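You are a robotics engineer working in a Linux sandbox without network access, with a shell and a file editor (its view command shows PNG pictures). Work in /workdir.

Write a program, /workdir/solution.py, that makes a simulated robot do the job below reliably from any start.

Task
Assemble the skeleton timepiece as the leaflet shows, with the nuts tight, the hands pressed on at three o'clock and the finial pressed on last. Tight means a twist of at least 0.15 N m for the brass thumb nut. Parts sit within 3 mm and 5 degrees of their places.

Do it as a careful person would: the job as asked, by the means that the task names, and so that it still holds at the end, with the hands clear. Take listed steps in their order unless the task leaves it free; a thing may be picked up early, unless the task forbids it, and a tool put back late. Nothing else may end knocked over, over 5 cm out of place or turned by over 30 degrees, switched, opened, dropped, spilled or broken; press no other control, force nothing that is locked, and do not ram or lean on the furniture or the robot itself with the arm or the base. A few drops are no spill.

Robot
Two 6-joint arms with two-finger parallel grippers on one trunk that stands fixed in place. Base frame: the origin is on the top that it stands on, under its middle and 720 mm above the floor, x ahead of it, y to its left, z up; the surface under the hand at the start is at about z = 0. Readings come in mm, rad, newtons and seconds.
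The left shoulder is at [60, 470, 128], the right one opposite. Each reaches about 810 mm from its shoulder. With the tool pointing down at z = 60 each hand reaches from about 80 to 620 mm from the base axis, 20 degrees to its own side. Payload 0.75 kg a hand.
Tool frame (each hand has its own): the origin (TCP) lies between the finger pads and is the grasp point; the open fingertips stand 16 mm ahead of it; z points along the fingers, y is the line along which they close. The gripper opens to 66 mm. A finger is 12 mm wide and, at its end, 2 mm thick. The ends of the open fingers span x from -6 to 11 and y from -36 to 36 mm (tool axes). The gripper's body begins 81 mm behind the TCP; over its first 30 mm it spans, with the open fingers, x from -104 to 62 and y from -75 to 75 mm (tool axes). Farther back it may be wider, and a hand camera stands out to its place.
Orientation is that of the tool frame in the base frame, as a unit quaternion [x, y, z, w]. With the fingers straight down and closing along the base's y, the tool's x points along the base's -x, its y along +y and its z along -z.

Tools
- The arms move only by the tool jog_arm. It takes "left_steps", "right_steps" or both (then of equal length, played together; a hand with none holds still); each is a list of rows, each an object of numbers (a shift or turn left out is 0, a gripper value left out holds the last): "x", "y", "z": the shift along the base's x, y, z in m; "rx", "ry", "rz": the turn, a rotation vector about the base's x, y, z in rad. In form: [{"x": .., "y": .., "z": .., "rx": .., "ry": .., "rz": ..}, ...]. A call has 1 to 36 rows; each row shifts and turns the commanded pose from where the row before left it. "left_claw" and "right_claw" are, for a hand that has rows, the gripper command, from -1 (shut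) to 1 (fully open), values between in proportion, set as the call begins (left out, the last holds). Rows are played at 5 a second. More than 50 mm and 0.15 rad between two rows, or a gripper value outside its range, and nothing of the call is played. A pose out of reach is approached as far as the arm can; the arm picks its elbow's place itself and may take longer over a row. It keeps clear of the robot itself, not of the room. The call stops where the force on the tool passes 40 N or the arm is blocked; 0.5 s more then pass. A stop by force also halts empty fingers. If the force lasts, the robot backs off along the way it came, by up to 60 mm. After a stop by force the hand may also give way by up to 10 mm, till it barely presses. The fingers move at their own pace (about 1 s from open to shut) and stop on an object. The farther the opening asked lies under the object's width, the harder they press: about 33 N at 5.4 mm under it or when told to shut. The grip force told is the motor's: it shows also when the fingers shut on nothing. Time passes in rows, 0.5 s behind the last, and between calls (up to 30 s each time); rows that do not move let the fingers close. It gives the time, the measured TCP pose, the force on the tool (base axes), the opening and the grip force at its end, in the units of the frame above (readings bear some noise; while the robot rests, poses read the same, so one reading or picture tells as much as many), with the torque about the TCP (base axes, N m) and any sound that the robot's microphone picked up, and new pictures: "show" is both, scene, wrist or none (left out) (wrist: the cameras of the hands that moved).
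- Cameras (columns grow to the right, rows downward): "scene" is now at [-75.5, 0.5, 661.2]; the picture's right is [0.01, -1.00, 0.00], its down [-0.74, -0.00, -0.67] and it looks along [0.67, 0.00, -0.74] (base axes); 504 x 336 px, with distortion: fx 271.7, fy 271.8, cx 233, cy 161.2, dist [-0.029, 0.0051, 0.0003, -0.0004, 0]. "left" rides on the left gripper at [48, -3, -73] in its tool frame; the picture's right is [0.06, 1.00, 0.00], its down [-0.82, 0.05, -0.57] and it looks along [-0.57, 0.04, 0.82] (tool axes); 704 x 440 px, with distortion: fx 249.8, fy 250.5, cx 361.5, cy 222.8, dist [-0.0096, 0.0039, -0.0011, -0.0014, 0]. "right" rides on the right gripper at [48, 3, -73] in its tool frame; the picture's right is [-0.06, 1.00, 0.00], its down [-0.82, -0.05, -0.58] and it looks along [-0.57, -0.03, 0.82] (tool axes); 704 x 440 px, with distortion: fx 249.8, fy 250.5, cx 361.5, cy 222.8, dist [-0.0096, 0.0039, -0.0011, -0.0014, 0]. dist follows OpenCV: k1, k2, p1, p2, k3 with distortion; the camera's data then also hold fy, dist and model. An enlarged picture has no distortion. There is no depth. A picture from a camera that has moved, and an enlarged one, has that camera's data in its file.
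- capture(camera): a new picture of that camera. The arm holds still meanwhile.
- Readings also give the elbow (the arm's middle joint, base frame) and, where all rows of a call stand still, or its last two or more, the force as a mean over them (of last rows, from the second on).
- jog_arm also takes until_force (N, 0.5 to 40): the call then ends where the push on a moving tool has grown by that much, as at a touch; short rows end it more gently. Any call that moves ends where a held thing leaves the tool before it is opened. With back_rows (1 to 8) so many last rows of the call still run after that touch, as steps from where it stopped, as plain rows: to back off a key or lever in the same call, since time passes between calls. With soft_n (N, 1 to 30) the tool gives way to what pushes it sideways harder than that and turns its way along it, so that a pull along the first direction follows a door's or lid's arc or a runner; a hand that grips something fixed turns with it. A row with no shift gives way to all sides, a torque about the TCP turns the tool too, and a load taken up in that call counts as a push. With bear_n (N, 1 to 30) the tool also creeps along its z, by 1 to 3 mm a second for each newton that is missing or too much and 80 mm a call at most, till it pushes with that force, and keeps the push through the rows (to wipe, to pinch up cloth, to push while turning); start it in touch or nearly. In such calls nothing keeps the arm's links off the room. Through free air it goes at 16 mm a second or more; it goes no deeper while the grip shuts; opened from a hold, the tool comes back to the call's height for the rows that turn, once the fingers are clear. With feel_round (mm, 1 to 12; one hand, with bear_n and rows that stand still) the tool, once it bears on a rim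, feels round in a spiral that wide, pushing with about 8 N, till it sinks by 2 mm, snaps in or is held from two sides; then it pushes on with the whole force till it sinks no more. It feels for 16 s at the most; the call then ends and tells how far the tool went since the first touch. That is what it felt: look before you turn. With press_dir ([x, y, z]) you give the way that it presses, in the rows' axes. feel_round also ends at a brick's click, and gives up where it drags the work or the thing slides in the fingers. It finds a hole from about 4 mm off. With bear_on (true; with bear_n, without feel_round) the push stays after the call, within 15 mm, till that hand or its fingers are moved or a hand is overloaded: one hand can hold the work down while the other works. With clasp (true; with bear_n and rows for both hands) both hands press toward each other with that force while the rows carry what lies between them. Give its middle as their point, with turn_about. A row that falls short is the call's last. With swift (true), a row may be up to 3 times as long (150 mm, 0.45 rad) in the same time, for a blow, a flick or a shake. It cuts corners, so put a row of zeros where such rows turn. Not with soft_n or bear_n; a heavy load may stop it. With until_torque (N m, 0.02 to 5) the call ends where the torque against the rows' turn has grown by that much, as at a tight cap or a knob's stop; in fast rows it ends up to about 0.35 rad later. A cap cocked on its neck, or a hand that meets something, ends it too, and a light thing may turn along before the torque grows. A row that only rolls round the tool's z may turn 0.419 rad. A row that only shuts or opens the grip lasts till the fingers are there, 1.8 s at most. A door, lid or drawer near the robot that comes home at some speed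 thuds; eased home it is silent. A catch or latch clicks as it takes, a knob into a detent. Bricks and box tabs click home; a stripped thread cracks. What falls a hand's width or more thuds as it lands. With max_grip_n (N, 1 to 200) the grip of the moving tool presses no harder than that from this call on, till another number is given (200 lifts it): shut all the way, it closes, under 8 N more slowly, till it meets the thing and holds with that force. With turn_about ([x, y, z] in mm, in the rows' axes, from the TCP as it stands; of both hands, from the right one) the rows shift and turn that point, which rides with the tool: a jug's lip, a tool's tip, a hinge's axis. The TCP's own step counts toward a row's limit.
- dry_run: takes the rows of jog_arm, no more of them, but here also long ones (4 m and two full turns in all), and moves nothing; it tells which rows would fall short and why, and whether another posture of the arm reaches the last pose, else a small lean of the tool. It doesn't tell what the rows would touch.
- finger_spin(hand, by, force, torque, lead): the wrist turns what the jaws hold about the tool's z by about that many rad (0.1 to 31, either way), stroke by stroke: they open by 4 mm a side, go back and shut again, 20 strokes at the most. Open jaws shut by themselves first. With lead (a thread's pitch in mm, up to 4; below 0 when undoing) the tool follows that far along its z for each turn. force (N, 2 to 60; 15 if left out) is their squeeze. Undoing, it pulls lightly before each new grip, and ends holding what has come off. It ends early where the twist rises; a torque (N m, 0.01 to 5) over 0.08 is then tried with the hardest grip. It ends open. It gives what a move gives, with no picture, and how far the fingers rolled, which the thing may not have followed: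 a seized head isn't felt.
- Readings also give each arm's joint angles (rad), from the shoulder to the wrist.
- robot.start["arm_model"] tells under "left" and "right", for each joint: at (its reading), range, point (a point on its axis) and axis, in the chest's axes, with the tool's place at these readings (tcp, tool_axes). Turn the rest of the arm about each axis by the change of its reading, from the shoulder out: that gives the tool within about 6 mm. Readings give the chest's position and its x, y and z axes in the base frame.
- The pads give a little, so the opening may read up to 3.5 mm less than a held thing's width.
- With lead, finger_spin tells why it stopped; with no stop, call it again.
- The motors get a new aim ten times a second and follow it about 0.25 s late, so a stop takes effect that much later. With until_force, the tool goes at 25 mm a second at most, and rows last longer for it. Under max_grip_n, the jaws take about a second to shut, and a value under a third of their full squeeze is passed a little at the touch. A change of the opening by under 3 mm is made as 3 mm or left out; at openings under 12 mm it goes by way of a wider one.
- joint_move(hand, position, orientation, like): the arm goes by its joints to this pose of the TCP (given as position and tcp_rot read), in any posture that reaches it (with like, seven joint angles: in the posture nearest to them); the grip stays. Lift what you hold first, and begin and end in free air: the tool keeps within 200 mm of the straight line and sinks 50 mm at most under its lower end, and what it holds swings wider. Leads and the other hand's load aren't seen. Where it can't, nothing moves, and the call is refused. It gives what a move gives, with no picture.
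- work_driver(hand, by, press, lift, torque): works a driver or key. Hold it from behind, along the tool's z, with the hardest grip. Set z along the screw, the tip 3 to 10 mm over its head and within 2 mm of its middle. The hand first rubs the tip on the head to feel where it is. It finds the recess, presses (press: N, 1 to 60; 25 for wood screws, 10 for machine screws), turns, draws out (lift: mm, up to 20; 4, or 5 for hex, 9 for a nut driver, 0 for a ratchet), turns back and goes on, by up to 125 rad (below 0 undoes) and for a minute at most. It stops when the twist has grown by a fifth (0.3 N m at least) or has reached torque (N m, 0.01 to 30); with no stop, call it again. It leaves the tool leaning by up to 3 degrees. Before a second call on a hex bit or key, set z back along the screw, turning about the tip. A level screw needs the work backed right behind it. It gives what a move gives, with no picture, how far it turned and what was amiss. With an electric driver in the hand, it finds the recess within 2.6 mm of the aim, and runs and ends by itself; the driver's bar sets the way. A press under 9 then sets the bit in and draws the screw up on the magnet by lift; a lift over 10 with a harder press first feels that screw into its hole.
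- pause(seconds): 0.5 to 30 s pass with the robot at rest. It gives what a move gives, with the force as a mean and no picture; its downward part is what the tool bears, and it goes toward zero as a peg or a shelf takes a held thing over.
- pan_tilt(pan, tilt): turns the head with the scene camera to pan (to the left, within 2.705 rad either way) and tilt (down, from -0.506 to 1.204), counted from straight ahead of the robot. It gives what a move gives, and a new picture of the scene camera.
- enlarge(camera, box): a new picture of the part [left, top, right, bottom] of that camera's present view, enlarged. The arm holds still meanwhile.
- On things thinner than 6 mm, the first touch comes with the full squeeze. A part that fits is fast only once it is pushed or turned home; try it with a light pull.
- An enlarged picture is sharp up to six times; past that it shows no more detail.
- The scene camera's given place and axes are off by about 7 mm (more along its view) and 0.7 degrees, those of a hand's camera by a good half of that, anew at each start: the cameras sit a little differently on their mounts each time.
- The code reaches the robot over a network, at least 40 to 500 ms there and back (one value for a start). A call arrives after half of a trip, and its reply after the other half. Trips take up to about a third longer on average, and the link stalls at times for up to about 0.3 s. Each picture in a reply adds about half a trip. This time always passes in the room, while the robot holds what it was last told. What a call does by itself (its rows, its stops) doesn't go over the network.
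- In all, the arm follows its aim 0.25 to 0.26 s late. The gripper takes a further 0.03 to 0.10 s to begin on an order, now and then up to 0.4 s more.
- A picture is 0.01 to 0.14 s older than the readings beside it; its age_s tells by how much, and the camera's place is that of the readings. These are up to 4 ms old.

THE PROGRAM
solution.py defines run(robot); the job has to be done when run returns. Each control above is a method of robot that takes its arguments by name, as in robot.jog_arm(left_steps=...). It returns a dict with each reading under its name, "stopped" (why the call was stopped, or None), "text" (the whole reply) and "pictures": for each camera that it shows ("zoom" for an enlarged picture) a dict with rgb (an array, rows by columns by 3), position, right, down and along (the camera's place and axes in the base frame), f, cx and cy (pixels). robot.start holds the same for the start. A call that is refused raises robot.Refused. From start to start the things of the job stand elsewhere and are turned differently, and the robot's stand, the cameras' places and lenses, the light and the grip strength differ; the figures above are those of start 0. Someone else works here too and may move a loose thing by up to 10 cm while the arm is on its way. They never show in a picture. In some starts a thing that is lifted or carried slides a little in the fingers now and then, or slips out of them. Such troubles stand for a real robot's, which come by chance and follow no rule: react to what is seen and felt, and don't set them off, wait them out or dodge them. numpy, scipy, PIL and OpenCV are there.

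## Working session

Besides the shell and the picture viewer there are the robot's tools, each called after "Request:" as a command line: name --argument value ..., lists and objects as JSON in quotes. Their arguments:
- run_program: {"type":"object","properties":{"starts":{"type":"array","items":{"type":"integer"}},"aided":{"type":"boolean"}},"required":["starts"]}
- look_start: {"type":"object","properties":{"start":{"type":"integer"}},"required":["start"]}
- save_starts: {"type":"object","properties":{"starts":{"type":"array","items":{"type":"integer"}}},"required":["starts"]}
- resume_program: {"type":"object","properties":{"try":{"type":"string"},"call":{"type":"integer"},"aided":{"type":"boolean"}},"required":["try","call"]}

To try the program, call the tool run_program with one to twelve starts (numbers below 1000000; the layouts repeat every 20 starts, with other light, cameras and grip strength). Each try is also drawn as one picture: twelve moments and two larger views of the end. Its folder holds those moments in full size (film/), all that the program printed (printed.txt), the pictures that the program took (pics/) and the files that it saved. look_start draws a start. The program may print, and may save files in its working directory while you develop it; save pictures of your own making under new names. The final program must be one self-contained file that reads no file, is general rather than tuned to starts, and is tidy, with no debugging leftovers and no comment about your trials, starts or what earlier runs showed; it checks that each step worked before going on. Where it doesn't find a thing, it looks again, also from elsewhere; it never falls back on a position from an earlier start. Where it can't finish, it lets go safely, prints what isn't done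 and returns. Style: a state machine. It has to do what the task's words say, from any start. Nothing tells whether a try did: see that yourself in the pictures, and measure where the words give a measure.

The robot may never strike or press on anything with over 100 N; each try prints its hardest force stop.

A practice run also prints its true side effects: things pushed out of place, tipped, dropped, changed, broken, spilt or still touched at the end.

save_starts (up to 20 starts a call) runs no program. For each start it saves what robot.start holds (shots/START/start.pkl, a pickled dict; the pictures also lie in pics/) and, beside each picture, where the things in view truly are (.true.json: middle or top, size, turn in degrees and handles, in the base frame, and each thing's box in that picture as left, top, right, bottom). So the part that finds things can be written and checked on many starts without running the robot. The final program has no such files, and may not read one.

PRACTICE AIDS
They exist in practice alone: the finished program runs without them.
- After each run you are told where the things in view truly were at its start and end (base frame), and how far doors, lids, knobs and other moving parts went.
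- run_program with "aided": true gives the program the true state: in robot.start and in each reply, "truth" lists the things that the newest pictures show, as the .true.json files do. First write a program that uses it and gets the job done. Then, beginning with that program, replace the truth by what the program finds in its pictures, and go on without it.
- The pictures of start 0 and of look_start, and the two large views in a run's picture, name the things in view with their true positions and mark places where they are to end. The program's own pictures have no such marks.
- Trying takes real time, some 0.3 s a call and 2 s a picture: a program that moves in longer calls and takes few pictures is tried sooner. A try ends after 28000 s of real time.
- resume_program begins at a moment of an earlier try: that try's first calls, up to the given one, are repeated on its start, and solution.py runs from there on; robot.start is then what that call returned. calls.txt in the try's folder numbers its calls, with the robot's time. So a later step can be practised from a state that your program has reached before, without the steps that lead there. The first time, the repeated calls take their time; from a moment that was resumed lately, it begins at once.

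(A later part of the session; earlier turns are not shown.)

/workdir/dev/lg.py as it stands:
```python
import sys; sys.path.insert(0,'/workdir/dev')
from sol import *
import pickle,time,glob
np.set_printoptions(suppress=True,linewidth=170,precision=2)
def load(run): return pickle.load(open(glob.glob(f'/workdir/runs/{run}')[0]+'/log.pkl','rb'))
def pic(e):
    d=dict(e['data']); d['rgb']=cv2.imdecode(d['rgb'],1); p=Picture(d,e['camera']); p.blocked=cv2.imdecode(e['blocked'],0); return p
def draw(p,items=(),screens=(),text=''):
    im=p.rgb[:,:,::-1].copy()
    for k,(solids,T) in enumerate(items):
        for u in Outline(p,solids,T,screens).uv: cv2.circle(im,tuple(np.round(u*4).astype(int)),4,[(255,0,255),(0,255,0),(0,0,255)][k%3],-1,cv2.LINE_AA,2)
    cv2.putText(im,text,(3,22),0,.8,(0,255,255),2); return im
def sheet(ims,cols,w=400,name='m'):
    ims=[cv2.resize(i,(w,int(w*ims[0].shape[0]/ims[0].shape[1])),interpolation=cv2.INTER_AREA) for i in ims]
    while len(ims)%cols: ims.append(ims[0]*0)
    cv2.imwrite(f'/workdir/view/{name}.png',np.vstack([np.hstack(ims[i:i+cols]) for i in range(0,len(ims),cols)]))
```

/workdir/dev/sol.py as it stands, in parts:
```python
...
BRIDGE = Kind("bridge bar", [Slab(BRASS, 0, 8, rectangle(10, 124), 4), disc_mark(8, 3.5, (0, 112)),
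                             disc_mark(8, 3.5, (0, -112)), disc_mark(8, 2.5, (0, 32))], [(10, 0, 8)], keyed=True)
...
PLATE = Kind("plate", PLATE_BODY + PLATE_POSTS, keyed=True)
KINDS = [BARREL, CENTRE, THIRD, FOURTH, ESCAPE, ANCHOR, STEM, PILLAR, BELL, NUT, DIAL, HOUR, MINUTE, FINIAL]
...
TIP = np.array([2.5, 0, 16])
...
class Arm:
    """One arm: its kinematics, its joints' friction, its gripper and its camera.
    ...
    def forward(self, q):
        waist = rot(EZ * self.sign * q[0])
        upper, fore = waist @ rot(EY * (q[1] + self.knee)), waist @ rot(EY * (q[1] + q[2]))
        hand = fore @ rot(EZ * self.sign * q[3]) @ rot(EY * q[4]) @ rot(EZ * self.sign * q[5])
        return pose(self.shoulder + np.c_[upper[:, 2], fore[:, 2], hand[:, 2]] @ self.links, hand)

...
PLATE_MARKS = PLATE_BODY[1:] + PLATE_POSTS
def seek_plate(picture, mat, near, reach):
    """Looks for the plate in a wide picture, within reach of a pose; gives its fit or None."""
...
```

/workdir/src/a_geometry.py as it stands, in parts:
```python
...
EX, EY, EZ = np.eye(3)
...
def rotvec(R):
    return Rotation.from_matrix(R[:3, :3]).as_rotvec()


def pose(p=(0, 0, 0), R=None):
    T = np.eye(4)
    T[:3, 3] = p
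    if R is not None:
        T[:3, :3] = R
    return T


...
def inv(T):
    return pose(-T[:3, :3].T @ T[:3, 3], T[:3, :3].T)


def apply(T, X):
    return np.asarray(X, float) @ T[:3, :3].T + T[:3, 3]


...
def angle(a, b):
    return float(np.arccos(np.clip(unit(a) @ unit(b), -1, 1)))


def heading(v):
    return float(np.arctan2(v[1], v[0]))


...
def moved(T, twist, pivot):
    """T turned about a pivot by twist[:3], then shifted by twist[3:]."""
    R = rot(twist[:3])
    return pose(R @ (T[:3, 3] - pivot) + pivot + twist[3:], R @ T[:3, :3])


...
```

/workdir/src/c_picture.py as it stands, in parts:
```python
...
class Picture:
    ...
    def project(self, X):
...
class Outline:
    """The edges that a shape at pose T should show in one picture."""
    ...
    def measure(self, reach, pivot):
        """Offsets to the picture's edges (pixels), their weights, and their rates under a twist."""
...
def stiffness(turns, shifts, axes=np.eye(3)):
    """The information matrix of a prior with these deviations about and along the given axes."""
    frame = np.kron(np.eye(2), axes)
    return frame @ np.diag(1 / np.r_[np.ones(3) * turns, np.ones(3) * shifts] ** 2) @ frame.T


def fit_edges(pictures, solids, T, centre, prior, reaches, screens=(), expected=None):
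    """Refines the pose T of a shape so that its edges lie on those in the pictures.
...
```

View /workdir/view/m.png

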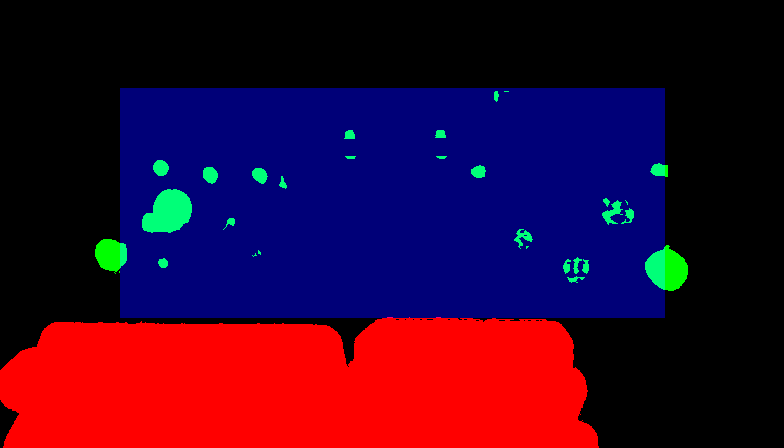

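Request:
run_program --starts '[0,4,9,10,12,15,16,17]' --aided true

```text
start 0: the program ran to its end; ended at 220 s after 125 calls; force stops 0; side effects: none; picture: runs/012_start0/film.png
truly, at the start (base frame, mm): mainspring barrel middle [544.0, 378.0, 29.0], turned -170.0 degrees; center wheel middle [367.0, 378.0, 32.0], turned -173.0 degrees; third wheel middle [466.0, 286.0, 32.0], turned 130.0 degrees; fourth wheel middle [447.0, 178.0, 32.0], turned 26.0 degrees; escape wheel middle [366.0, 255.0, 32.0], turned -90.0 degrees; pallet anchor middle [331.0, 197.0, 32.0], turned -90.0 degrees; brass pillar middle [306.0, 335.0, 33.0], turned -90.0 degrees; brass pillar middle [221.0, 150.0, 33.0], turned 66.0 degrees; bridge bar middle [281.0, 0.0, 24.0], turned -90.0 degrees; clock face middle [404.0, -383.0, 17.0], turned -66.0 degrees; bell stem middle [379.0, -190.0, 35.0], turned -122.0 degrees; steel bell middle [481.0, -270.0, 20.0], turned -90.0 degrees; brass thumb nut middle [257.0, -182.0, 17.0], turned 125.0 degrees; brass thumb nut middle [326.0, -260.0, 17.0], turned -90.0 degrees; brass thumb nut middle [316.0, -375.0, 17.0], turned 177.0 degrees; short hour pointer middle [506.0, -158.0, 15.0], turned 28.0 degrees
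truly, at the end (base frame, mm): mainspring barrel middle [544.0, 378.0, 29.0], turned -170.0 degrees; center wheel middle [367.0, 378.0, 32.0], turned -173.0 degrees; third wheel middle [466.0, 286.0, 32.0], turned 130.0 degrees; fourth wheel middle [447.0, 178.0, 32.0], turned 26.0 degrees; escape wheel middle [366.0, 255.0, 32.0], turned -90.0 degrees; pallet anchor middle [331.0, 197.0, 32.0], turned -90.0 degrees; brass pillar middle [306.0, 335.0, 33.0], turned -90.0 degrees; brass pillar middle [221.0, 150.0, 33.0], turned 66.0 degrees; bridge bar middle [281.0, 0.0, 24.0], turned -90.0 degrees; clock face middle [404.0, -383.0, 17.0], turned -66.0 degrees; bell stem middle [379.0, -190.0, 35.0], turned -122.0 degrees; steel bell middle [481.0, -270.0, 20.0], turned -90.0 degrees; brass thumb nut middle [257.0, -182.0, 17.0], turned 125.0 degrees; brass thumb nut middle [326.0, -260.0, 17.0], turned -90.0 degrees; brass thumb nut middle [316.0, -375.0, 17.0], turned 177.0 degrees; brass finial middle [510.0, -347.0, 17.0], turned 170.0 degrees
calibrated 61
missing ['finial'] parts 17 looks 19
calls 125 pictures 63 robot time 220.0 wall 501 cpu 119

start 4: the program ran to its end; ended at 342 s after 128 calls; force stops 0; side effects: none; picture: runs/012_start4/film.png
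truly, at the start (base frame, mm): mainspring barrel middle [540.0, 312.0, 30.0], turned -147.0 degrees; center wheel middle [386.0, 285.0, 32.0], turned -90.0 degrees; third wheel middle [476.0, 200.0, 32.0], turned -90.0 degrees; fourth wheel middle [430.0, 121.0, 32.0], turned 92.0 degrees; escape wheel middle [223.0, 48.0, 32.0], turned 79.0 degrees; pallet anchor middle [331.0, 147.0, 32.0], turned -90.0 degrees; brass pillar middle [254.0, 373.0, 8.0], turned 1.0 degrees; brass pillar middle [261.0, 114.0, 33.0], turned -135.0 degrees; bridge bar middle [281.0, -50.0, 24.0], turned -90.0 degrees; clock face middle [372.0, -453.0, 12.0], turned 161.0 degrees; bell stem middle [511.0, -222.0, 35.0], turned -58.0 degrees; steel bell middle [487.0, -352.0, 20.0], turned 45.0 degrees; brass thumb nut middle [307.0, -217.0, 17.0], turned 57.0 degrees; brass thumb nut middle [334.0, -340.0, 17.0], turned 130.0 degrees; brass thumb nut middle [316.0, -380.0, 17.0], turned -90.0 degrees; short hour pointer middle [419.0, -212.0, 15.0], turned -134.0 degrees
truly, at the end (base frame, mm): mainspring barrel middle [540.0, 312.0, 30.0], turned -147.0 degrees; center wheel middle [386.0, 285.0, 32.0], turned -90.0 degrees; third wheel middle [476.0, 200.0, 32.0], turned -90.0 degrees; fourth wheel middle [430.0, 121.0, 32.0], turned 92.0 degrees; escape wheel middle [223.0, 48.0, 32.0], turned 79.0 degrees; pallet anchor middle [331.0, 147.0, 32.0], turned -90.0 degrees; brass pillar middle [254.0, 373.0, 8.0], turned 1.0 degrees; brass pillar middle [261.0, 114.0, 33.0], turned -135.0 degrees; bridge bar middle [281.0, -50.0, 24.0], turned -90.0 degrees; clock face middle [372.0, -453.0, 12.0], turned 161.0 degrees; steel bell middle [487.0, -352.0, 20.0], turned 45.0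 degrees; brass thumb nut middle [334.0, -340.0, 17.0], turned 130.0 degrees; brass thumb nut middle [316.0, -380.0, 17.0], turned -90.0 degrees; short hour pointer middle [419.0, -212.0, 15.0], turned -134.0 degrees; brass finial middle [510.0, -412.0, 17.0], turned 172.0 degrees; timepiece leaflet middle [640.0, -335.0, 133.0], turned -90.0 degrees
no plate
calibrated 60
missing ['minute hand', 'finial'] parts 16 looks 21
calls 128 pictures 64 robot time 340.9 wall 722 cpu 190

start 9: the program ran to its end; ended at 246 s after 126 calls; force stops 0; side effects: none; picture: runs/012_start9/film.png
truly, at the start (base frame, mm): mainspring barrel middle [459.0, 387.0, 32.0], turned 35.0 degrees; center wheel middle [370.0, 318.0, 32.0], turned 5.0 degrees; third wheel middle [452.0, 260.0, 32.0], turned -48.0 degrees; fourth wheel middle [411.0, 190.0, 32.0], turned -90.0 degrees; escape wheel middle [203.0, 160.0, 32.0], turned -130.0 degrees; pallet anchor middle [356.0, 216.0, 32.0], turned -107.0 degrees; brass pillar middle [319.0, 378.0, 33.0], turned -122.0 degrees; brass pillar middle [320.0, 123.0, 33.0], turned -9.0 degrees; bridge bar middle [281.0, 0.0, 24.0], turned -90.0 degrees; clock face middle [375.0, -313.0, 20.0], turned -1.0 degrees; bell stem middle [439.0, -193.0, 35.0], turned 145.0 degrees; steel bell middle [439.0, -402.0, 17.0], turned 9.0 degrees; brass thumb nut middle [326.0, -190.0, 17.0], turned -90.0 degrees; brass thumb nut middle [326.0, -260.0, 17.0], turned -90.0 degrees; brass thumb nut middle [316.0, -330.0, 17.0], turned -90.0 degrees; short hour pointer middle [336.0, -157.0, 15.0], turned -172.0 degrees
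truly, at the end (base frame, mm): mainspring barrel middle [459.0, 387.0, 32.0], turned 35.0 degrees; center wheel middle [370.0, 318.0, 32.0], turned 5.0 degrees; third wheel middle [452.0, 260.0, 32.0], turned -48.0 degrees; escape wheel middle [203.0, 160.0, 32.0], turned -130.0 degrees; brass pillar middle [319.0, 378.0, 33.0], turned -122.0 degrees; brass pillar middle [320.0, 123.0, 33.0], turned -9.0 degrees; bridge bar middle [281.0, 0.0, 24.0], turned -90.0 degrees; clock face middle [375.0, -313.0, 20.0], turned -1.0 degrees; bell stem middle [439.0, -193.0, 35.0], turned 145.0 degrees; steel bell middle [439.0, -402.0, 17.0], turned 9.0 degrees; brass thumb nut middle [326.0, -190.0, 17.0], turned -90.0 degrees; brass thumb nut middle [326.0, -260.0, 17.0], turned -90.0 degrees; short hour pointer middle [336.0, -157.0, 15.0], turned -172.0 degrees; long minute pointer middle [401.0, -236.0, 15.0], turned -131.0 degrees; brass finial middle [452.0, -327.0, 17.0], turned -66.0 degrees; timepiece leaflet middle [640.0, -285.0, 133.0], turned -90.0 degrees
no plate
calibrated 60
missing [] parts 19 looks 20
calls 126 pictures 63 robot time 246.2 wall 607 cpu 148

start 10: the program ran to its end; ended at 279 s after 124 calls; force stops 0; side effects: none; picture: runs/012_start10/film.png
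truly, at the start (base frame, mm): mainspring barrel middle [476.0, 335.0, 32.0], turned -90.0 degrees; center wheel middle [387.0, 374.0, 32.0], turned 152.0 degrees; third wheel middle [476.0, 250.0, 32.0], turned -90.0 degrees; fourth wheel middle [411.0, 190.0, 32.0], turned -90.0 degrees; escape wheel middle [261.0, 161.0, 32.0], turned -134.0 degrees; pallet anchor middle [358.0, 196.0, 32.0], turned 101.0 degrees; brass pillar middle [255.0, 381.0, 33.0], turned 57.0 degrees; bridge bar middle [281.0, 0.0, 24.0], turned -90.0 degrees; clock face middle [389.0, -251.0, 18.0], turned -36.0 degrees; bell stem middle [501.0, -214.0, 35.0], turned 59.0 degrees; steel bell middle [393.0, -386.0, 20.0], turned -82.0 degrees; brass thumb nut middle [241.0, -157.0, 17.0], turned 127.0 degrees; brass thumb nut middle [326.0, -260.0, 17.0], turned -90.0 degrees; brass thumb nut middle [334.0, -418.0, 7.0], turned -111.0 degrees; short hour pointer middle [416.0, -179.0, 15.0], turned 160.0 degrees; brass finial middle [497.0, -319.0, 17.0], turned -27.0 degrees
truly, at the end (base frame, mm): mainspring barrel middle [476.0, 335.0, 32.0], turned -90.0 degrees; center wheel middle [387.0, 374.0, 32.0], turned 152.0 degrees; third wheel middle [476.0, 250.0, 32.0], turned -90.0 degrees; escape wheel middle [261.0, 161.0, 32.0], turned -134.0 degrees; brass pillar middle [255.0, 381.0, 33.0], turned 57.0 degrees; brass pillar middle [172.0, 140.0, 8.0], turned 91.0 degrees; bridge bar middle [281.0, 0.0, 24.0], turned -90.0 degrees; clock face middle [389.0, -251.0, 18.0], turned -36.0 degrees; steel bell middle [393.0, -386.0, 20.0], turned -82.0 degrees; brass thumb nut middle [334.0, -418.0, 7.0], turned -111.0 degrees; short hour pointer middle [416.0, -179.0, 15.0],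 turned 160.0 degrees; long minute pointer middle [467.0, -383.0, 15.0], turned -97.0 degrees; brass finial middle [497.0, -319.0, 17.0], turned -27.0 degrees; timepiece leaflet middle [640.0, -285.0, 133.0], turned -90.0 degrees; modular synthesizer case middle [355.0, -340.0, -181.0], turned 0.0 degrees; modular job board middle [355.0, -370.0, -215.0], turned 0.0 degrees
no plate
calibrated 60
missing ['minute hand'] parts 17 looks 19
calls 124 pictures 62 robot time 278.2 wall 632 cpu 148

start 12: the program ran to its end; ended at 348 s after 128 calls; force stops 0; side effects: none; picture: runs/012_start12/film.png
truly, at the start (base frame, mm): mainspring barrel middle [514.0, 438.0, 32.0], turned -146.0 degrees; center wheel middle [386.0, 385.0, 32.0], turned -90.0 degrees; third wheel middle [437.0, 293.0, 32.0], turned 126.0 degrees; fourth wheel middle [419.0, 230.0, 32.0], turned 1.0 degrees; escape wheel middle [216.0, 175.0, 32.0], turned -179.0 degrees; pallet anchor middle [354.0, 246.0, 32.0], turned -118.0 degrees; brass pillar middle [293.0, 466.0, 8.0], turned 1.0 degrees; brass pillar middle [225.0, 116.0, 33.0], turned -159.0 degrees; bridge bar middle [281.0, 50.0, 24.0], turned -90.0 degrees; clock face middle [388.0, -226.0, 18.0], turned -119.0 degrees; bell stem middle [403.0, -164.0, 35.0], turned 83.0 degrees; steel bell middle [481.0, -220.0, 20.0], turned -90.0 degrees; brass thumb nut middle [326.0, -140.0, 17.0], turned -90.0 degrees; brass thumb nut middle [326.0, -210.0, 17.0], turned -90.0 degrees; brass thumb nut middle [314.0, -353.0, 11.0], turned -4.0 degrees; short hour pointer middle [494.0, -105.0, 15.0], turned 172.0 degrees
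truly, at the end (base frame, mm): mainspring barrel middle [514.0, 438.0, 32.0], turned -146.0 degrees; center wheel middle [386.0, 385.0, 32.0], turned -90.0 degrees; third wheel middle [437.0, 293.0, 32.0], turned 126.0 degrees; fourth wheel middle [419.0, 230.0, 32.0], turned 1.0 degrees; escape wheel middle [216.0, 175.0, 32.0], turned -179.0 degrees; brass pillar middle [293.0, 466.0, 8.0], turned 1.0 degrees; brass pillar middle [225.0, 116.0, 33.0], turned -159.0 degrees; bridge bar middle [281.0, 50.0, 24.0], turned -90.0 degrees; clock face middle [388.0, -226.0, 18.0], turned -119.0 degrees; bell stem middle [403.0, -164.0, 35.0], turned 83.0 degrees; steel bell middle [481.0, -220.0, 20.0], turned -90.0 degrees; brass thumb nut middle [326.0, -140.0, 17.0], turned -90.0 degrees; brass thumb nut middle [326.0, -210.0, 17.0], turned -90.0 degrees; brass thumb nut middle [314.0, -353.0, 11.0], turned -4.0 degrees; long minute pointer middle [416.0, -200.0, 15.0], turned -90.0 degrees; brass finial middle [488.0, -280.0, 17.0], turned 108.0 degrees
no plate
no plate
no plate
calibrated 58
missing ['brass thumb nut', 'minute hand'] parts 16 looks 21
calls 128 pictures 62 robot time 347.5 wall 742 cpu 199

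start 15: the program ran to its end; ended at 269 s after 130 calls; force stops 0; side effects: none; picture: runs/012_start15/film.png
truly, at the start (base frame, mm): mainspring barrel middle [472.0, 426.0, 32.0], turned -34.0 degrees; center wheel middle [414.0, 274.0, 32.0], turned 1.0 degrees; third wheel middle [540.0, 342.0, 22.0], turned 113.0 degrees; fourth wheel middle [496.0, 233.0, 32.0], turned 55.0 degrees; pallet anchor middle [333.0, 225.0, 32.0], turned -159.0 degrees; brass pillar middle [322.0, 384.0, 33.0], turned -95.0 degrees; brass pillar middle [233.0, 163.0, 33.0], turned 164.0 degrees; bridge bar middle [281.0, 50.0, 24.0], turned -90.0 degrees; clock face middle [421.0, -341.0, 13.0], turned 173.0 degrees; bell stem middle [330.0, -146.0, 35.0], turned 137.0 degrees; steel bell middle [481.0, -220.0, 20.0], turned -90.0 degrees; brass thumb nut middle [289.0, -136.0, 17.0], turned -7.0 degrees; brass thumb nut middle [326.0, -210.0, 17.0], turned -90.0 degrees; brass thumb nut middle [313.0, -348.0, 10.0], turned 44.0 degrees; short hour pointer middle [397.0, -114.0, 15.0], turned -176.0 degrees; long minute pointer middle [366.0, -175.0, 15.0], turned -2.0 degrees
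truly, at the end (base frame, mm): mainspring barrel middle [472.0, 426.0, 32.0], turned -34.0 degrees; center wheel middle [414.0, 274.0, 32.0], turned 1.0 degrees; third wheel middle [540.0, 342.0, 22.0], turned 113.0 degrees; fourth wheel middle [496.0, 233.0, 32.0], turned 55.0 degrees; escape wheel middle [190.0, 172.0, 22.0], turned -86.0 degrees; brass pillar middle [322.0, 384.0, 33.0], turned -95.0 degrees; brass pillar middle [233.0, 163.0, 33.0], turned 164.0 degrees; bridge bar middle [281.0, 50.0, 24.0], turned -90.0 degrees; clock face middle [421.0, -341.0, 13.0], turned 173.0 degrees; bell stem middle [330.0, -146.0, 35.0], turned 137.0 degrees; steel bell middle [481.0, -220.0, 20.0], turned -90.0 degrees; brass thumb nut middle [326.0, -210.0, 17.0], turned -90.0 degrees; brass thumb nut middle [313.0, -348.0, 10.0], turned 44.0 degrees; short hour pointer middle [397.0, -114.0, 15.0], turned -176.0 degrees; long minute pointer middle [366.0, -175.0, 15.0], turned -2.0 degrees; brass finial middle [481.0, -300.0, 17.0], turned -90.0 degrees
no plate
calibrated 60
missing ['brass thumb nut', 'clock face'] parts 18 looks 22
calls 130 pictures 65 robot time 268.4 wall 655 cpu 161

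start 16: the program ran to its end; ended at 311 s after 131 calls; force stops 0; side effects: none; picture: runs/012_start16/film.png
truly, at the start (base frame, mm): mainspring barrel middle [505.0, 405.0, 28.0], turned -63.0 degrees; center wheel middle [424.0, 402.0, 22.0], turned 0.0 degrees; third wheel middle [460.0, 321.0, 32.0], turned -93.0 degrees; fourth wheel middle [493.0, 175.0, 32.0], turned -165.0 degrees; escape wheel middle [178.0, 173.0, 11.0], turned -108.0 degrees; pallet anchor middle [331.0, 197.0, 32.0], turned -90.0 degrees; brass pillar middle [331.0, 343.0, 33.0], turned 5.0 degrees; brass pillar middle [221.0, 118.0, 33.0], turned 56.0 degrees; bridge bar middle [281.0, 0.0, 24.0], turned -90.0 degrees; clock face middle [423.0, -382.0, 17.0], turned 98.0 degrees; bell stem middle [517.0, -170.0, 35.0], turned 79.0 degrees; steel bell middle [486.0, -295.0, 20.0], turned 62.0 degrees; brass thumb nut middle [253.0, -171.0, 17.0], turned 114.0 degrees; brass thumb nut middle [327.0, -204.0, 17.0], turned -18.0 degrees; brass thumb nut middle [316.0, -330.0, 17.0], turned -90.0 degrees; short hour pointer middle [457.0, -200.0, 15.0], turned -7.0 degrees
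truly, at the end (base frame, mm): mainspring barrel middle [505.0, 405.0, 28.0], turned -63.0 degrees; center wheel middle [424.0, 402.0, 22.0], turned 0.0 degrees; third wheel middle [460.0, 321.0, 32.0], turned -93.0 degrees; fourth wheel middle [493.0, 175.0, 32.0], turned -165.0 degrees; escape wheel middle [178.0, 173.0, 11.0], turned -108.0 degrees; pallet anchor middle [331.0, 197.0, 32.0], turned -90.0 degrees; brass pillar middle [331.0, 343.0, 33.0], turned 5.0 degrees; brass pillar middle [221.0, 118.0, 33.0], turned 56.0 degrees; bridge bar middle [281.0, 0.0, 24.0], turned -90.0 degrees; clock face middle [423.0, -382.0, 17.0], turned 98.0 degrees; bell stem middle [517.0, -170.0, 35.0], turned 79.0 degrees; steel bell middle [486.0, -295.0, 20.0], turned 62.0 degrees; brass thumb nut middle [253.0, -171.0, 17.0], turned 114.0 degrees; brass thumb nut middle [327.0, -204.0, 17.0], turned -18.0 degrees; brass thumb nut middle [316.0, -330.0, 17.0], turned -90.0 degrees; short hour pointer middle [457.0, -200.0, 15.0], turned -7.0 degrees
calibrated 61
missing ['escape wheel', 'bell stem', 'finial'] parts 16 looks 22
calls 131 pictures 66 robot time 310.5 wall 719 cpu 184

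start 17: the program ran to its end; ended at 317 s after 130 calls; force stops 0; side effects: none; picture: runs/012_start17/film.png
truly, at the start (base frame, mm): mainspring barrel middle [529.0, 327.0, 32.0], turned 92.0 degrees; center wheel middle [379.0, 426.0, 20.0], turned 128.0 degrees; third wheel middle [360.0, 317.0, 32.0], turned -103.0 degrees; fourth wheel middle [426.0, 175.0, 32.0], turned 16.0 degrees; escape wheel middle [228.0, 96.0, 32.0], turned -72.0 degrees; pallet anchor middle [495.0, 210.0, 32.0], turned -116.0 degrees; brass pillar middle [313.0, 422.0, 8.0], turned 179.0 degrees; brass pillar middle [187.0, -19.0, 23.0], turned -41.0 degrees; bridge bar middle [281.0, 0.0, 24.0], turned -90.0 degrees; clock face middle [350.0, -316.0, 17.0], turned 85.0 degrees; bell stem middle [396.0, -209.0, 35.0], turned -149.0 degrees; steel bell middle [483.0, -257.0, 20.0], turned -79.0 degrees; brass thumb nut middle [250.0, -177.0, 17.0], turned 64.0 degrees; brass thumb nut middle [326.0, -260.0, 17.0], turned -90.0 degrees; brass thumb nut middle [327.0, -379.0, 17.0], turned -147.0 degrees; short hour pointer middle [352.0, -192.0, 15.0], turned 140.0 degrees
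truly, at the end (base frame, mm): mainspring barrel middle [529.0, 327.0, 32.0], turned 92.0 degrees; center wheel middle [379.0, 426.0, 20.0], turned 128.0 degrees; third wheel middle [360.0, 317.0, 32.0], turned -103.0 degrees; fourth wheel middle [426.0, 175.0, 32.0], turned 16.0 degrees; escape wheel middle [228.0, 96.0, 32.0], turned -72.0 degrees; pallet anchor middle [495.0, 210.0, 32.0], turned -116.0 degrees; brass pillar middle [313.0, 422.0, 8.0], turned 179.0 degrees; brass pillar middle [187.0, -19.0, 23.0], turned -41.0 degrees; bridge bar middle [281.0, 0.0, 24.0], turned -90.0 degrees; clock face middle [350.0, -316.0, 17.0], turned 85.0 degrees; bell stem middle [396.0, -209.0, 35.0], turned -149.0 degrees; steel bell middle [483.0, -257.0, 20.0], turned -79.0 degrees; brass thumb nut middle [250.0, -177.0, 17.0], turned 64.0 degrees; brass thumb nut middle [326.0, -260.0, 17.0], turned -90.0 degrees; brass thumb nut middle [327.0, -379.0, 17.0], turned -147.0 degrees; short hour pointer middle [352.0, -192.0, 15.0], turned 140.0 degrees
no plate
calibrated 60
missing [] parts 18 looks 21
calls 130 pictures 64 robot time 316.6 wall 735 cpu 191
```

```bash
cd /workdir
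cat > dev/t4.py <<'E'
from lg import *
import gzip,sys
NAME={'short hour pointer':'hour hand','long minute pointer':'minute hand','brass finial':'finial'}
def truths(L):
    out=[]
    for e in L:
        for t in e['truth'] or []:
            n=NAME.get(t['name'],t['name'])
            if n in [k.name for k in KINDS] and not any(o[0]==n and np.linalg.norm(o[1]-t['centre'])<3 for o in out): out.append((n,np.array(t['centre']),t['tilt'],t['yaw']))
    return out
if __name__=='__main__':
  for s in (0,4,9,10,12,15,16,17):
    run='012_start%d'%s; L=load(run); T=truths(L)
    f=sorted(glob.glob('/workdir/runs/%s/snap_*'%run),key=lambda f:int(f.split('_')[-1][:-4]))[-1]
    sc=pickle.load(gzip.open(f))['scene']; print('==',s,sc['plate']['T'][:3,3])
    B={k.name:k for k in KINDS+[BRIDGE]}; used=set(); errs=[]
    for p in sc['parts']:
        k=B[p['kind'][1]]; m=apply(p['T'],k.centre)
        if k is BRIDGE: print('  bridge',m,np.degrees(heading(p['T'][:3,0])).round(1)); continue
        i=min(range(len(T)),key=lambda i:np.linalg.norm(T[i][1]-m)); t=T[i]; tilt=np.degrees(angle(p['T'][:3,2],EZ))
        if k.reversible: tilt=min(tilt,180-tilt); tt=min(t[2],180-t[2])
        else: tt=t[2]
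        if t[0]!=k.name or np.linalg.norm(t[1]-m)>8 or abs(tilt-tt)>6: print('  BAD',k.name,m.round(),round(tilt),'true',t)
        else: errs.append(m-t[1])
        if t[0]==k.name: used.add(i)
    print('  missed',[T[i] for i in range(len(T)) if i not in used]); print('  err mean',np.mean(errs,0),'sd',np.std(errs,0))
E
cd dev; python t4.py
```

```text
== 0 [415.83   1.9   36.  ]
  bridge [278.11   3.97  21.82] -0.0
  BAD minute hand [ 430. -289.   11.] 2 true ('minute hand', array([ 425., -282.,   15.]), 0, 34.0)
  missed []
  err mean [-2.97  1.34 -0.49] sd [1.56 1.78 0.81]
== 4 [414.95 -50.58  36.  ]
  bridge [277.13 -49.36  24.33] 0.3
  missed [('minute hand', array([ 363., -446.,    5.]), 0, -80.0), ('finial', array([ 510., -412.,   17.]), 0, 172.0)]
  err mean [-2.12 -0.83 -0.48] sd [1.51 1.98 1.41]
== 9 [418.48   1.53  36.  ]
  bridge [281.7    2.84  22.44] 0.1
  BAD mainspring barrel [263. -57.  36.] 117 true ('hour hand', array([ 336., -157.,   15.]), 0, -172.0)
  BAD clock face [ 374. -312.   18.] 8 true ('clock face', array([ 375., -313.,   20.]), 15, -1.0)
  BAD minute hand [ 394. -229.   13.] 0 true ('minute hand', array([ 401., -236.,   15.]), 0, -131.0)
  BAD steel bell [ 437. -397.   12.] 159 true ('steel bell', array([ 439., -402.,   17.]), 17, 9.0)
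  missed []
  err mean [-0.35  1.59 -0.85] sd [2.23 1.78 1.33]
== 10 [419.8    4.12  36.  ]
  bridge [283.44   4.76  21.92] 0.5
  BAD brass pillar [172. 144.  16.] 70 true ('brass pillar', array([172., 140.,   8.]), 90, 91.0)
  BAD pallet anchor [356. 207.  32.] 0 true ('pallet anchor', array([358., 196.,  32.]), 0, 101.0)
  BAD hour hand [ 425. -178.   12.] 0 true ('hour hand', array([ 416., -179.,   15.]), 0, 160.0)
  BAD finial [ 502. -316.    6.] 172 true ('finial', array([ 497., -319.,   17.]), 0, -27.0)
  BAD brass thumb nut [ 337. -415.    3.] 2 true ('brass thumb nut', array([ 334., -418.,    7.]), 180, -111.0)
  missed [('minute hand', array([ 467., -383.,   15.]), 0, -97.0)]
  err mean [ 0.82  3.18 -0.97] sd [2.96 0.62 1.49]
== 12 [417.66  47.13  36.  ]
  bridge [279.96  50.45  23.46] -0.6
  BAD brass thumb nut [ 322. -144.   11.] 1 true ('brass thumb nut', array([ 326., -140.,   17.]), 0, -90.0)
  BAD clock face [ 382. -231.   13.] 9 true ('clock face', array([ 388., -226.,   18.]), 10, -119.0)
  BAD brass thumb nut [ 321. -214.    9.] 1 true ('brass thumb nut', array([ 326., -210.,   17.]), 0, -90.0)
  BAD bell stem [ 398. -168.   28.] 1 true ('bell stem', array([ 403., -164.,   35.]), 0, 83.0)
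  BAD steel bell [ 477. -223.   12.] 2 true ('steel bell', array([ 481., -220.,   20.]), 0, -90.0)
  missed [('brass thumb nut', array([ 314., -353.,   11.]), 90, -4.0), ('minute hand', array([ 416., -200.,   15.]), 0, -90.0)]
  err mean [ 1.99 -2.14 -0.07] sd [3.68 2.31 2.35]
== 15 [420.29  48.38  36.  ]
  bridge [280.88  47.13  22.33] -0.2
  BAD minute hand [ 366. -187.   14.] 0 true ('minute hand', array([ 366., -175.,   15.]), 0, -2.0)
  BAD steel bell [ 418. -343.   24.] 156 true ('clock face', array([ 421., -341.,   13.]), 21, 173.0)
  BAD finial [ 482. -302.    7.] 172 true ('finial', array([ 481., -300.,   17.]), 0, -90.0)
  BAD brass pillar [ 307. -349.   35.] 17 true ('brass thumb nut', array([ 313., -348.,   10.]), 59, 44.0)
  missed [('clock face', array([ 421., -341.,   13.]), 21, 173.0), ('brass thumb nut', array([ 313., -348.,   10.]), 59, 44.0)]
  err mean [ 0.87 -0.85  0.04] sd [2.37 1.05 1.74]
== 16 [414.23   2.98  36.  ]
  bridge [276.52   6.08  20.2 ] 0.3
  BAD minute hand [ 429. -260.   10.] 1 true ('minute hand', array([ 426., -272.,   15.]), 0, 163.0)
  BAD steel bell [ 419. -379.   26.] 146 true ('clock face', array([ 423., -382.,   17.]), 0, 98.0)
  missed [('escape wheel', array([178., 173.,  11.]), 74, -108.0), ('bell stem', array([ 517., -170.,   35.]), 0, 79.0)]
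  err mean [-3.33  1.95 -1.38] sd [2.06 2.05 1.52]
== 17 [422.16   5.35  36.  ]
  bridge [283.6    3.68  23.17] 0.6
  BAD brass thumb nut [ 257. -172.   14.] 1 true ('brass thumb nut', array([ 250., -177.,   17.]), 0, 64.0)
  BAD brass thumb nut [ 333. -256.   16.] 3 true ('brass thumb nut', array([ 326., -260.,   17.]), 0, -90.0)
  BAD clock face [ 358. -311.   17.] 0 true ('clock face', array([ 350., -316.,   17.]), 0, 85.0)
  BAD bell stem [ 403. -204.   34.] 0 true ('bell stem', array([ 396., -209.,   35.]), 0, -149.0)
  BAD hour hand [ 363. -190.   13.] 1 true ('hour hand', array([ 352., -192.,   15.]), 0, 140.0)
  BAD steel bell [ 490. -251.   18.] 1 true ('steel bell', array([ 483., -257.,   20.]), 0, -79.0)
  BAD finial [ 466. -364.    7.] 171 true ('steel bell', array([ 483., -257.,   20.]), 0, -79.0)
  BAD brass thumb nut [ 335. -375.   15.] 2 true ('brass thumb nut', array([ 327., -379.,   17.]), 0, -147.0)
  BAD minute hand [ 395. -394.    8.] 33 true ('brass thumb nut', array([ 327., -379.,   17.]), 0, -147.0)
  missed []
  err mean [0.58 4.25 0.27] sd [2.22 1.85 0.74]
```

```bash
cd /workdir/dev; cat > t5.py <<'E'
from lg import *
ims=[]
for s in (4,9,12,17):
    L=load('012_start%d'%s); C=[e for e in L if e['tag']=='calibrate']
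    for i,e in enumerate(C):
        if e['wide'] and (i+1==len(C) or C[i+1]['wide']):
            t=[t for x in L for t in x['truth'] or [] if 'back plate' in t['name']][0]['centre']
            p=pic(e); ims.append(draw(p,[(PLATE.solids,pose([t[0],t[1],36]))],text='%d %s %d'%(s,e['side'],i)))
    print(s,[(e['side'][0],e['mount'][:3,3].round(1)) for e in (C[0],C[-1])])
sheet(ims,3,560)
E
python t5.py
```

```text
4 [('l', array([ 46.5,  -0.5, -76. ])), ('r', array([ 47.2,   6. , -78.9]))]
9 [('l', array([ 49.5,  -5. , -73. ])), ('r', array([ 49.7,   3.6, -78.9]))]
12 [('l', array([ 45.6,  -3.6, -71.5])), ('r', array([ 44.9,   2.9, -67.4]))]Traceback (most recent call last):
  File "/workdir/dev/t5.py", line 7, in <module>
    t=[t for x in L for t in x['truth'] or [] if 'back plate' in t['name']][0]['centre']
      ~~~~~~~~~~~~~~~~~~~~~~~~~~~~~~~~~~~~~~~~~~~~~~~~~~~~~~~~~~~~~~~~~~~~~^^^
IndexError: list index out of range
```

View /workdir/view/m.png

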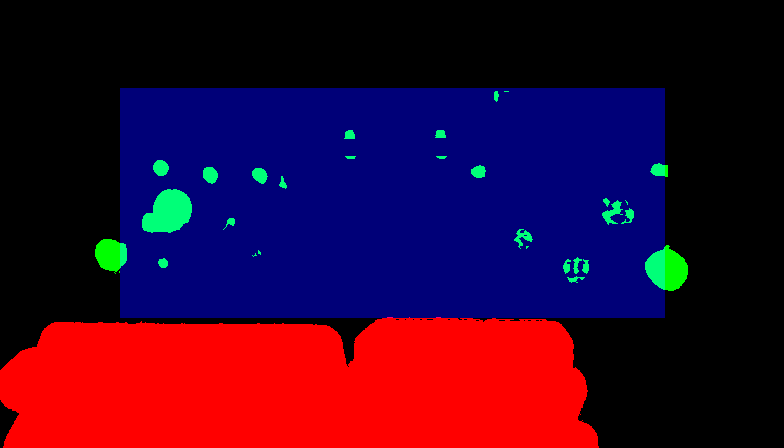

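```bash
cd /workdir/dev; cat >> lg.py <<'E'

def plate_true(s):
    s%=20
    return pose([368 if s==18 else 418,-50 if s in(4,11) else 50 if s in(12,15) else 0,36])
E
cat > t5.py <<'E'
from lg import *
ims=[]
for s in (4,9,12,17):
    L=load('012_start%d'%s); C=[e for e in L if e['tag']=='calibrate']
    for i,e in enumerate(C):
        if e['wide'] and (i+1==len(C) or C[i+1]['wide']):
            p=pic(e); ims.append(draw(p,[(PLATE.solids,plate_true(s))],text='%d %s %d'%(s,e['side'],i)))
sheet(ims,3,560)
E
python t5.py
```

```text
(no output)
```

View /workdir/view/m.png

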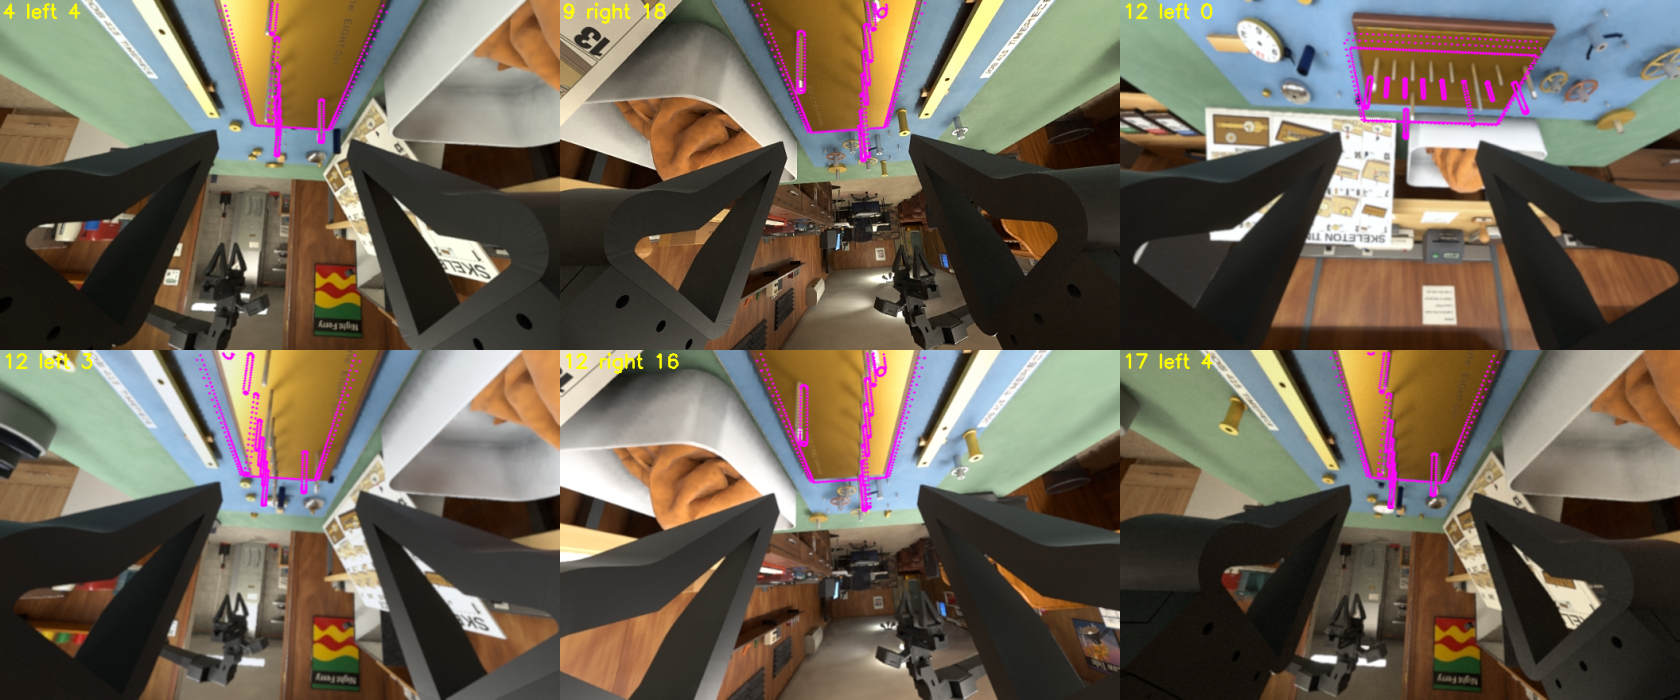

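```bash
cd /workdir/dev; cat > t6.py <<'E'
from lg import *
import os
def best(p,T):
    return fit_edges([p],PLATE_MARKS,T,np.zeros(3),stiffness(0.05,15),(6,4,3,2,2))
out={}
for s in (0,4,9,10,12,15,16,17):
    L=load('012_start%d'%s); C=[e for e in L if e['tag']=='calibrate']
    for side in('left','right'):
        rows=[]; est=[]
        for i,e in enumerate(C):
            if e['wide'] or e['side']!=side: continue
            w=C[i-1]; f0=seek_plate(pic(w),w['mat'],plate_true(s),60)
            if f0 is None: continue
            p=pic(e); fit=best(p,f0.T)
            # linear estimate of focal scale and centre shift
            o=Outline(p,PLATE_MARKS,fit.T); off,wt,J=o.measure(2,fit.pivot); wt=wt*(np.abs(off)<1.2)
            axis=p.project(w['camera'][:3,3]+100*w['camera'][:3,2])
            Jf=((o.uv-axis)*o.normals).sum(1); A=np.c_[J,Jf]; N=A.T@(A*wt[:,None]); x=np.linalg.solve(N,A.T@(wt*off)); sd=np.sqrt(np.linalg.inv(N)[6,6])*.4
            est.append((x[6]*100,sd*100)); rows.append((e['q'],inv(p.camera)@fit.T,fit.information,e['mount'],p.camera,fit.T,e['aim']))
        out[s,side]=rows
        print(s,side,'f',w['data']['f'],w['data'].get('fy'),w['data']['cx'],'df%',' '.join('%.2f(%.2f)'%x for x in est))
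pickle.dump(out,open('cal012.pkl','wb'))
E
python t6.py
```

```text
0 left f 249.8 250.5 361.5 df% 0.28(0.09) 0.38(0.08) -0.79(0.18) -0.33(0.11) -0.85(0.11) -0.39(0.10) 0.06(0.08)
0 right f 249.8 250.5 361.5 df% 0.42(0.08) 0.34(0.09) -0.11(0.11) 0.27(0.07) -0.83(0.12) -0.22(0.09) 0.04(0.07)
4 left f 249.8 250.5 361.5 df% 0.19(0.10) 0.21(0.09) 0.15(0.13) -0.97(0.11) 0.24(0.10) 0.06(0.08)
4 right f 249.8 250.5 361.5 df% -0.54(0.10) 0.27(0.09) 0.04(0.11) 0.36(0.08) -0.09(0.15) -0.43(0.11) 0.03(0.07)
9 left f 249.8 250.5 361.5 df% 0.20(0.10) 0.39(0.08) -0.43(0.13) -0.30(0.12) -0.90(0.11) -0.25(0.09) -0.14(0.11)
9 right f 249.8 250.5 361.5 df% 0.50(0.08) 0.22(0.09) 0.26(0.08) -0.81(0.13) -0.28(0.08) -0.00(0.07)
10 left f 249.8 250.5 361.5 df% 0.19(0.10) 0.42(0.08) -0.51(0.18) 0.43(0.12) -0.74(0.11) -0.25(0.09) -0.11(0.07)
10 right f 249.8 250.5 361.5 df% 0.04(0.08) 0.25(0.09) 0.19(0.07) -1.21(0.13) -0.60(0.09) 0.10(0.06)
12 left f 249.8 250.5 361.5 df% -0.17(0.12) -0.19(0.12) -0.76(0.11) -0.50(0.08) -0.18(0.12)
12 right f 249.8 250.5 361.5 df% 0.24(0.08) 0.28(0.09) 0.40(0.07) 0.67(0.14) -0.04(0.09) -0.07(0.06)
15 left f 249.8 250.5 361.5 df% 0.40(0.13) 0.23(0.08) 0.44(0.12) -0.41(0.19) -0.33(0.09) -0.22(0.07)
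15 right f 249.8 250.5 361.5 df% -0.03(0.10) 0.21(0.09) -0.53(0.12) 0.25(0.07) -0.76(0.12) 0.71(0.08) 0.09(0.06)
16 left f 249.8 250.5 361.5 df% 0.11(0.09) 0.29(0.08) -1.15(0.19) -0.27(0.12) -0.89(0.11) -0.31(0.09) -0.28(0.12)
16 right f 249.8 250.5 361.5 df% -0.08(0.09) 0.30(0.09) 0.09(0.11) 0.14(0.07) -1.17(0.12) -0.43(0.08) 0.02(0.06)
17 left f 249.8 250.5 361.5 df% 0.30(0.10) 0.35(0.09) -0.17(0.13) -1.05(0.12) -0.66(0.09) 0.04(0.07)
17 right f 249.8 250.5 361.5 df% 0.74(0.07) 0.30(0.09) -0.11(0.11) 0.17(0.08) -1.03(0.11) -0.27(0.08) -0.09(0.05)
```

```bash
cd /workdir/dev; cat > t7.py <<'E'
from lg import *
from scipy.optimize import least_squares
D=pickle.load(open('cal012.pkl','rb'))
class R: pass
def mkarm(s,side):
    r=R(); r.start=pickle.load(open('/workdir/shots/%d/start.pkl'%(s%20),'rb')); return Arm(r,side)
if __name__=='__main__':
  for (s,side),rows in D.items():
    arm=mkarm(s,side); P=plate_true(s)
    def res(x,mode,raw=False):
        out=[]
        for q,seen,info,mount,_,_,aim in rows:
            dq=x[:6].copy()
            F=arm.forward(q); 
            if mode>=2:
                reach=np.hypot(*(F[:3,3]-100*F[:3,2]-arm.shoulder)[:2])/500
                dq[1]+=x[12]*(reach-1); dq[2]+=x[13]*(np.sin(q[1]+q[2])-1); dq[4]+=x[14]*np.sin(q[1]+q[2]+q[4])
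            cam=arm.forward(q+dq)@moved(mount,np.r_[x[6:9],x[9:12]*(mode>=1)*100],TIP)
            T=cam@seen; out.append(np.r_[rotvec(T@inv(P))*200,(T@inv(seen))[:3,3]-(P@inv(seen))[:3,3]])
        out=np.array(out)
        return out if raw else np.r_[out.ravel(),x/np.r_[[.04]*6,[.01]*3,[.05]*3,[.03]*3]]
    txt=''
    for mode in (0,1,2):
        x=least_squares(res,np.zeros(15),args=(mode,)).x; r=res(x,mode,True)
        txt+=' | %.2fdeg %.1fmm'%(np.degrees(np.sqrt((r[:,:3]**2).sum(1).mean())/200),np.sqrt((r[:,3:]**2).sum(1).mean()))
    print(s,side[0],txt,np.degrees(x[:9]).round(1),(x[9:12]*100).round(1),np.degrees(x[12:]).round(1))
E
python t7.py
```

```text
0 l  | 0.64deg 3.4mm | 0.64deg 3.4mm | 0.64deg 3.2mm [ 0.4  0.5 -0.4 -1.4  1.   1.1 -0.1 -0.  -0.1] [0.  0.1 0.6] [-2.5  2.   0.1]
0 r  | 0.19deg 0.9mm | 0.17deg 0.7mm | 0.18deg 0.7mm [-1.2  0.1 -0.2  2.6  0.9 -2.  -0.4  0.3 -0.1] [ 0.6 -0.9 -0.1] [-0.4  0.1 -0.2]
4 l  | 0.25deg 1.5mm | 0.24deg 1.3mm | 0.24deg 1.3mm [-0.2  0.1 -0.1  0.4  1.  -1.3  0.2 -0.3  0.1] [-0.8  0.6  0.9] [ 0.6  0.2 -0.2]
4 r  | 0.13deg 1.2mm | 0.14deg 1.2mm | 0.16deg 1.0mm [ 0.4  0.8 -1.  -2.1  1.6  2.6  0.2 -0.   0.2] [-0.2  0.   0.7] [-0.6  0.3  0.4]
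9 l  | 0.25deg 1.4mm | 0.24deg 1.2mm | 0.24deg 1.2mm [-0.2  0.3 -0.2 -0.   0.6  1.7  0.2 -0.4 -0.1] [ 1.2 -0.6  0.5] [ 0.1  0.  -0. ]
9 r  | 0.20deg 0.9mm | 0.15deg 0.7mm | 0.15deg 0.7mm [-0.9 -0.3  0.1  2.2  0.4 -2.6  0.2  0.1 -0.2] [ 1.2 -0.9  0.5] [-0.2 -0.1 -0.1]
10 l  | 0.67deg 3.2mm | 0.65deg 3.1mm | 0.64deg 2.8mm [-0.1  0.2 -0.1  0.8  0.6  1.9  0.1 -0.1 -0.1] [-0.7  1.4 -0.1] [-3.   0.9 -0.2]
10 r  | 0.30deg 1.5mm | 0.18deg 0.9mm | 0.17deg 0.9mm [-0.8 -0.9  0.7  3.4 -0.7  0.9  0.1  0.2  0.1] [ 2.6 -1.   1.2] [ 0.  -0.4 -0.3]
12 l  | 0.26deg 1.0mm | 0.25deg 0.8mm | 0.23deg 0.8mm [ 2.3 -0.1  0.  -4.7 -1.4  1.5 -0.1 -0.1 -0.1] [0.1 0.5 1.4] [ 0.9  0.  -0.1]
12 r  | 0.53deg 5.3mm | 0.50deg 4.7mm | 0.49deg 4.7mm [-0.7 -0.1  1.1  2.1  0.7  1.8  0.5 -0.5  0.1] [-3.4 -1.5  2.4] [-1.  -0.4  0.4]
15 l  | 0.35deg 1.6mm | 0.27deg 1.2mm | 0.27deg 1.1mm [-1.4 -0.5  0.2  3.1  0.6 -1.3  0.2 -0.   0.1] [ 1.3 -0.8  2. ] [-0.6 -0.5 -0.5]
15 r  | 0.34deg 1.6mm | 0.29deg 1.6mm | 0.28deg 1.6mm [-1.1 -0.3 -0.2  2.3  0.8  0.1 -0.2 -0.3  0. ] [ 1.2 -0.1  1.7] [-0.2  0.4 -0. ]
16 l  | 0.67deg 4.0mm | 0.63deg 3.8mm | 0.63deg 3.3mm [ 1.1  0.6 -0.6 -2.9  0.7  0.4 -0.3  0.  -0. ] [-2.   0.5  0.6] [-4.   2.1  0.1]
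16 r  | 0.18deg 0.9mm | 0.18deg 0.8mm | 0.18deg 0.7mm [ 0.3  0.4 -0.5 -0.9  1.   2.   0.1 -0.3  0.1] [-0.4 -0.7  0.1] [ 0.2  0.  -0.1]
17 l  | 0.33deg 1.8mm | 0.31deg 1.4mm | 0.30deg 1.4mm [ 0.6 -0.4  0.6 -1.5 -0.3  0.3  0.1 -0.1 -0. ] [-1.1 -0.1  1.7] [-0.   0.4 -0.4]
17 r  | 0.37deg 1.9mm | 0.22deg 1.4mm | 0.19deg 1.2mm [ 0.3 -1.   1.1  1.1 -2.1  6.1  0.5 -0.2  0.4] [ 3.1 -0.5  1.9] [ 1.2 -1.  -0.5]
```

```bash
cd /workdir/dev; cat > t8.py <<'E'
from lg import *
ims=[]
for s,side in((0,'left'),(12,'right')):
    L=load('012_start%d'%s); C=[e for e in L if e['tag']=='calibrate' and e['side']==side]
    for i,e in enumerate(C):
        if e['wide']: continue
        w=C[i-1]; f0=seek_plate(pic(w),w['mat'],plate_true(s),60); p=pic(e)
        if f0 is None: continue
        fit=fit_edges([p],PLATE_MARKS,f0.T,np.zeros(3),stiffness(0.05,15),(6,4,3,2,2))
        ims.append(draw(p,[(PLATE_MARKS,fit.T)],text='%d %.2f %.2f'%(s,f0.support,fit.support)))
sheet(ims[:12],3,600)
E
python t8.py
```

```text
(no output)
```

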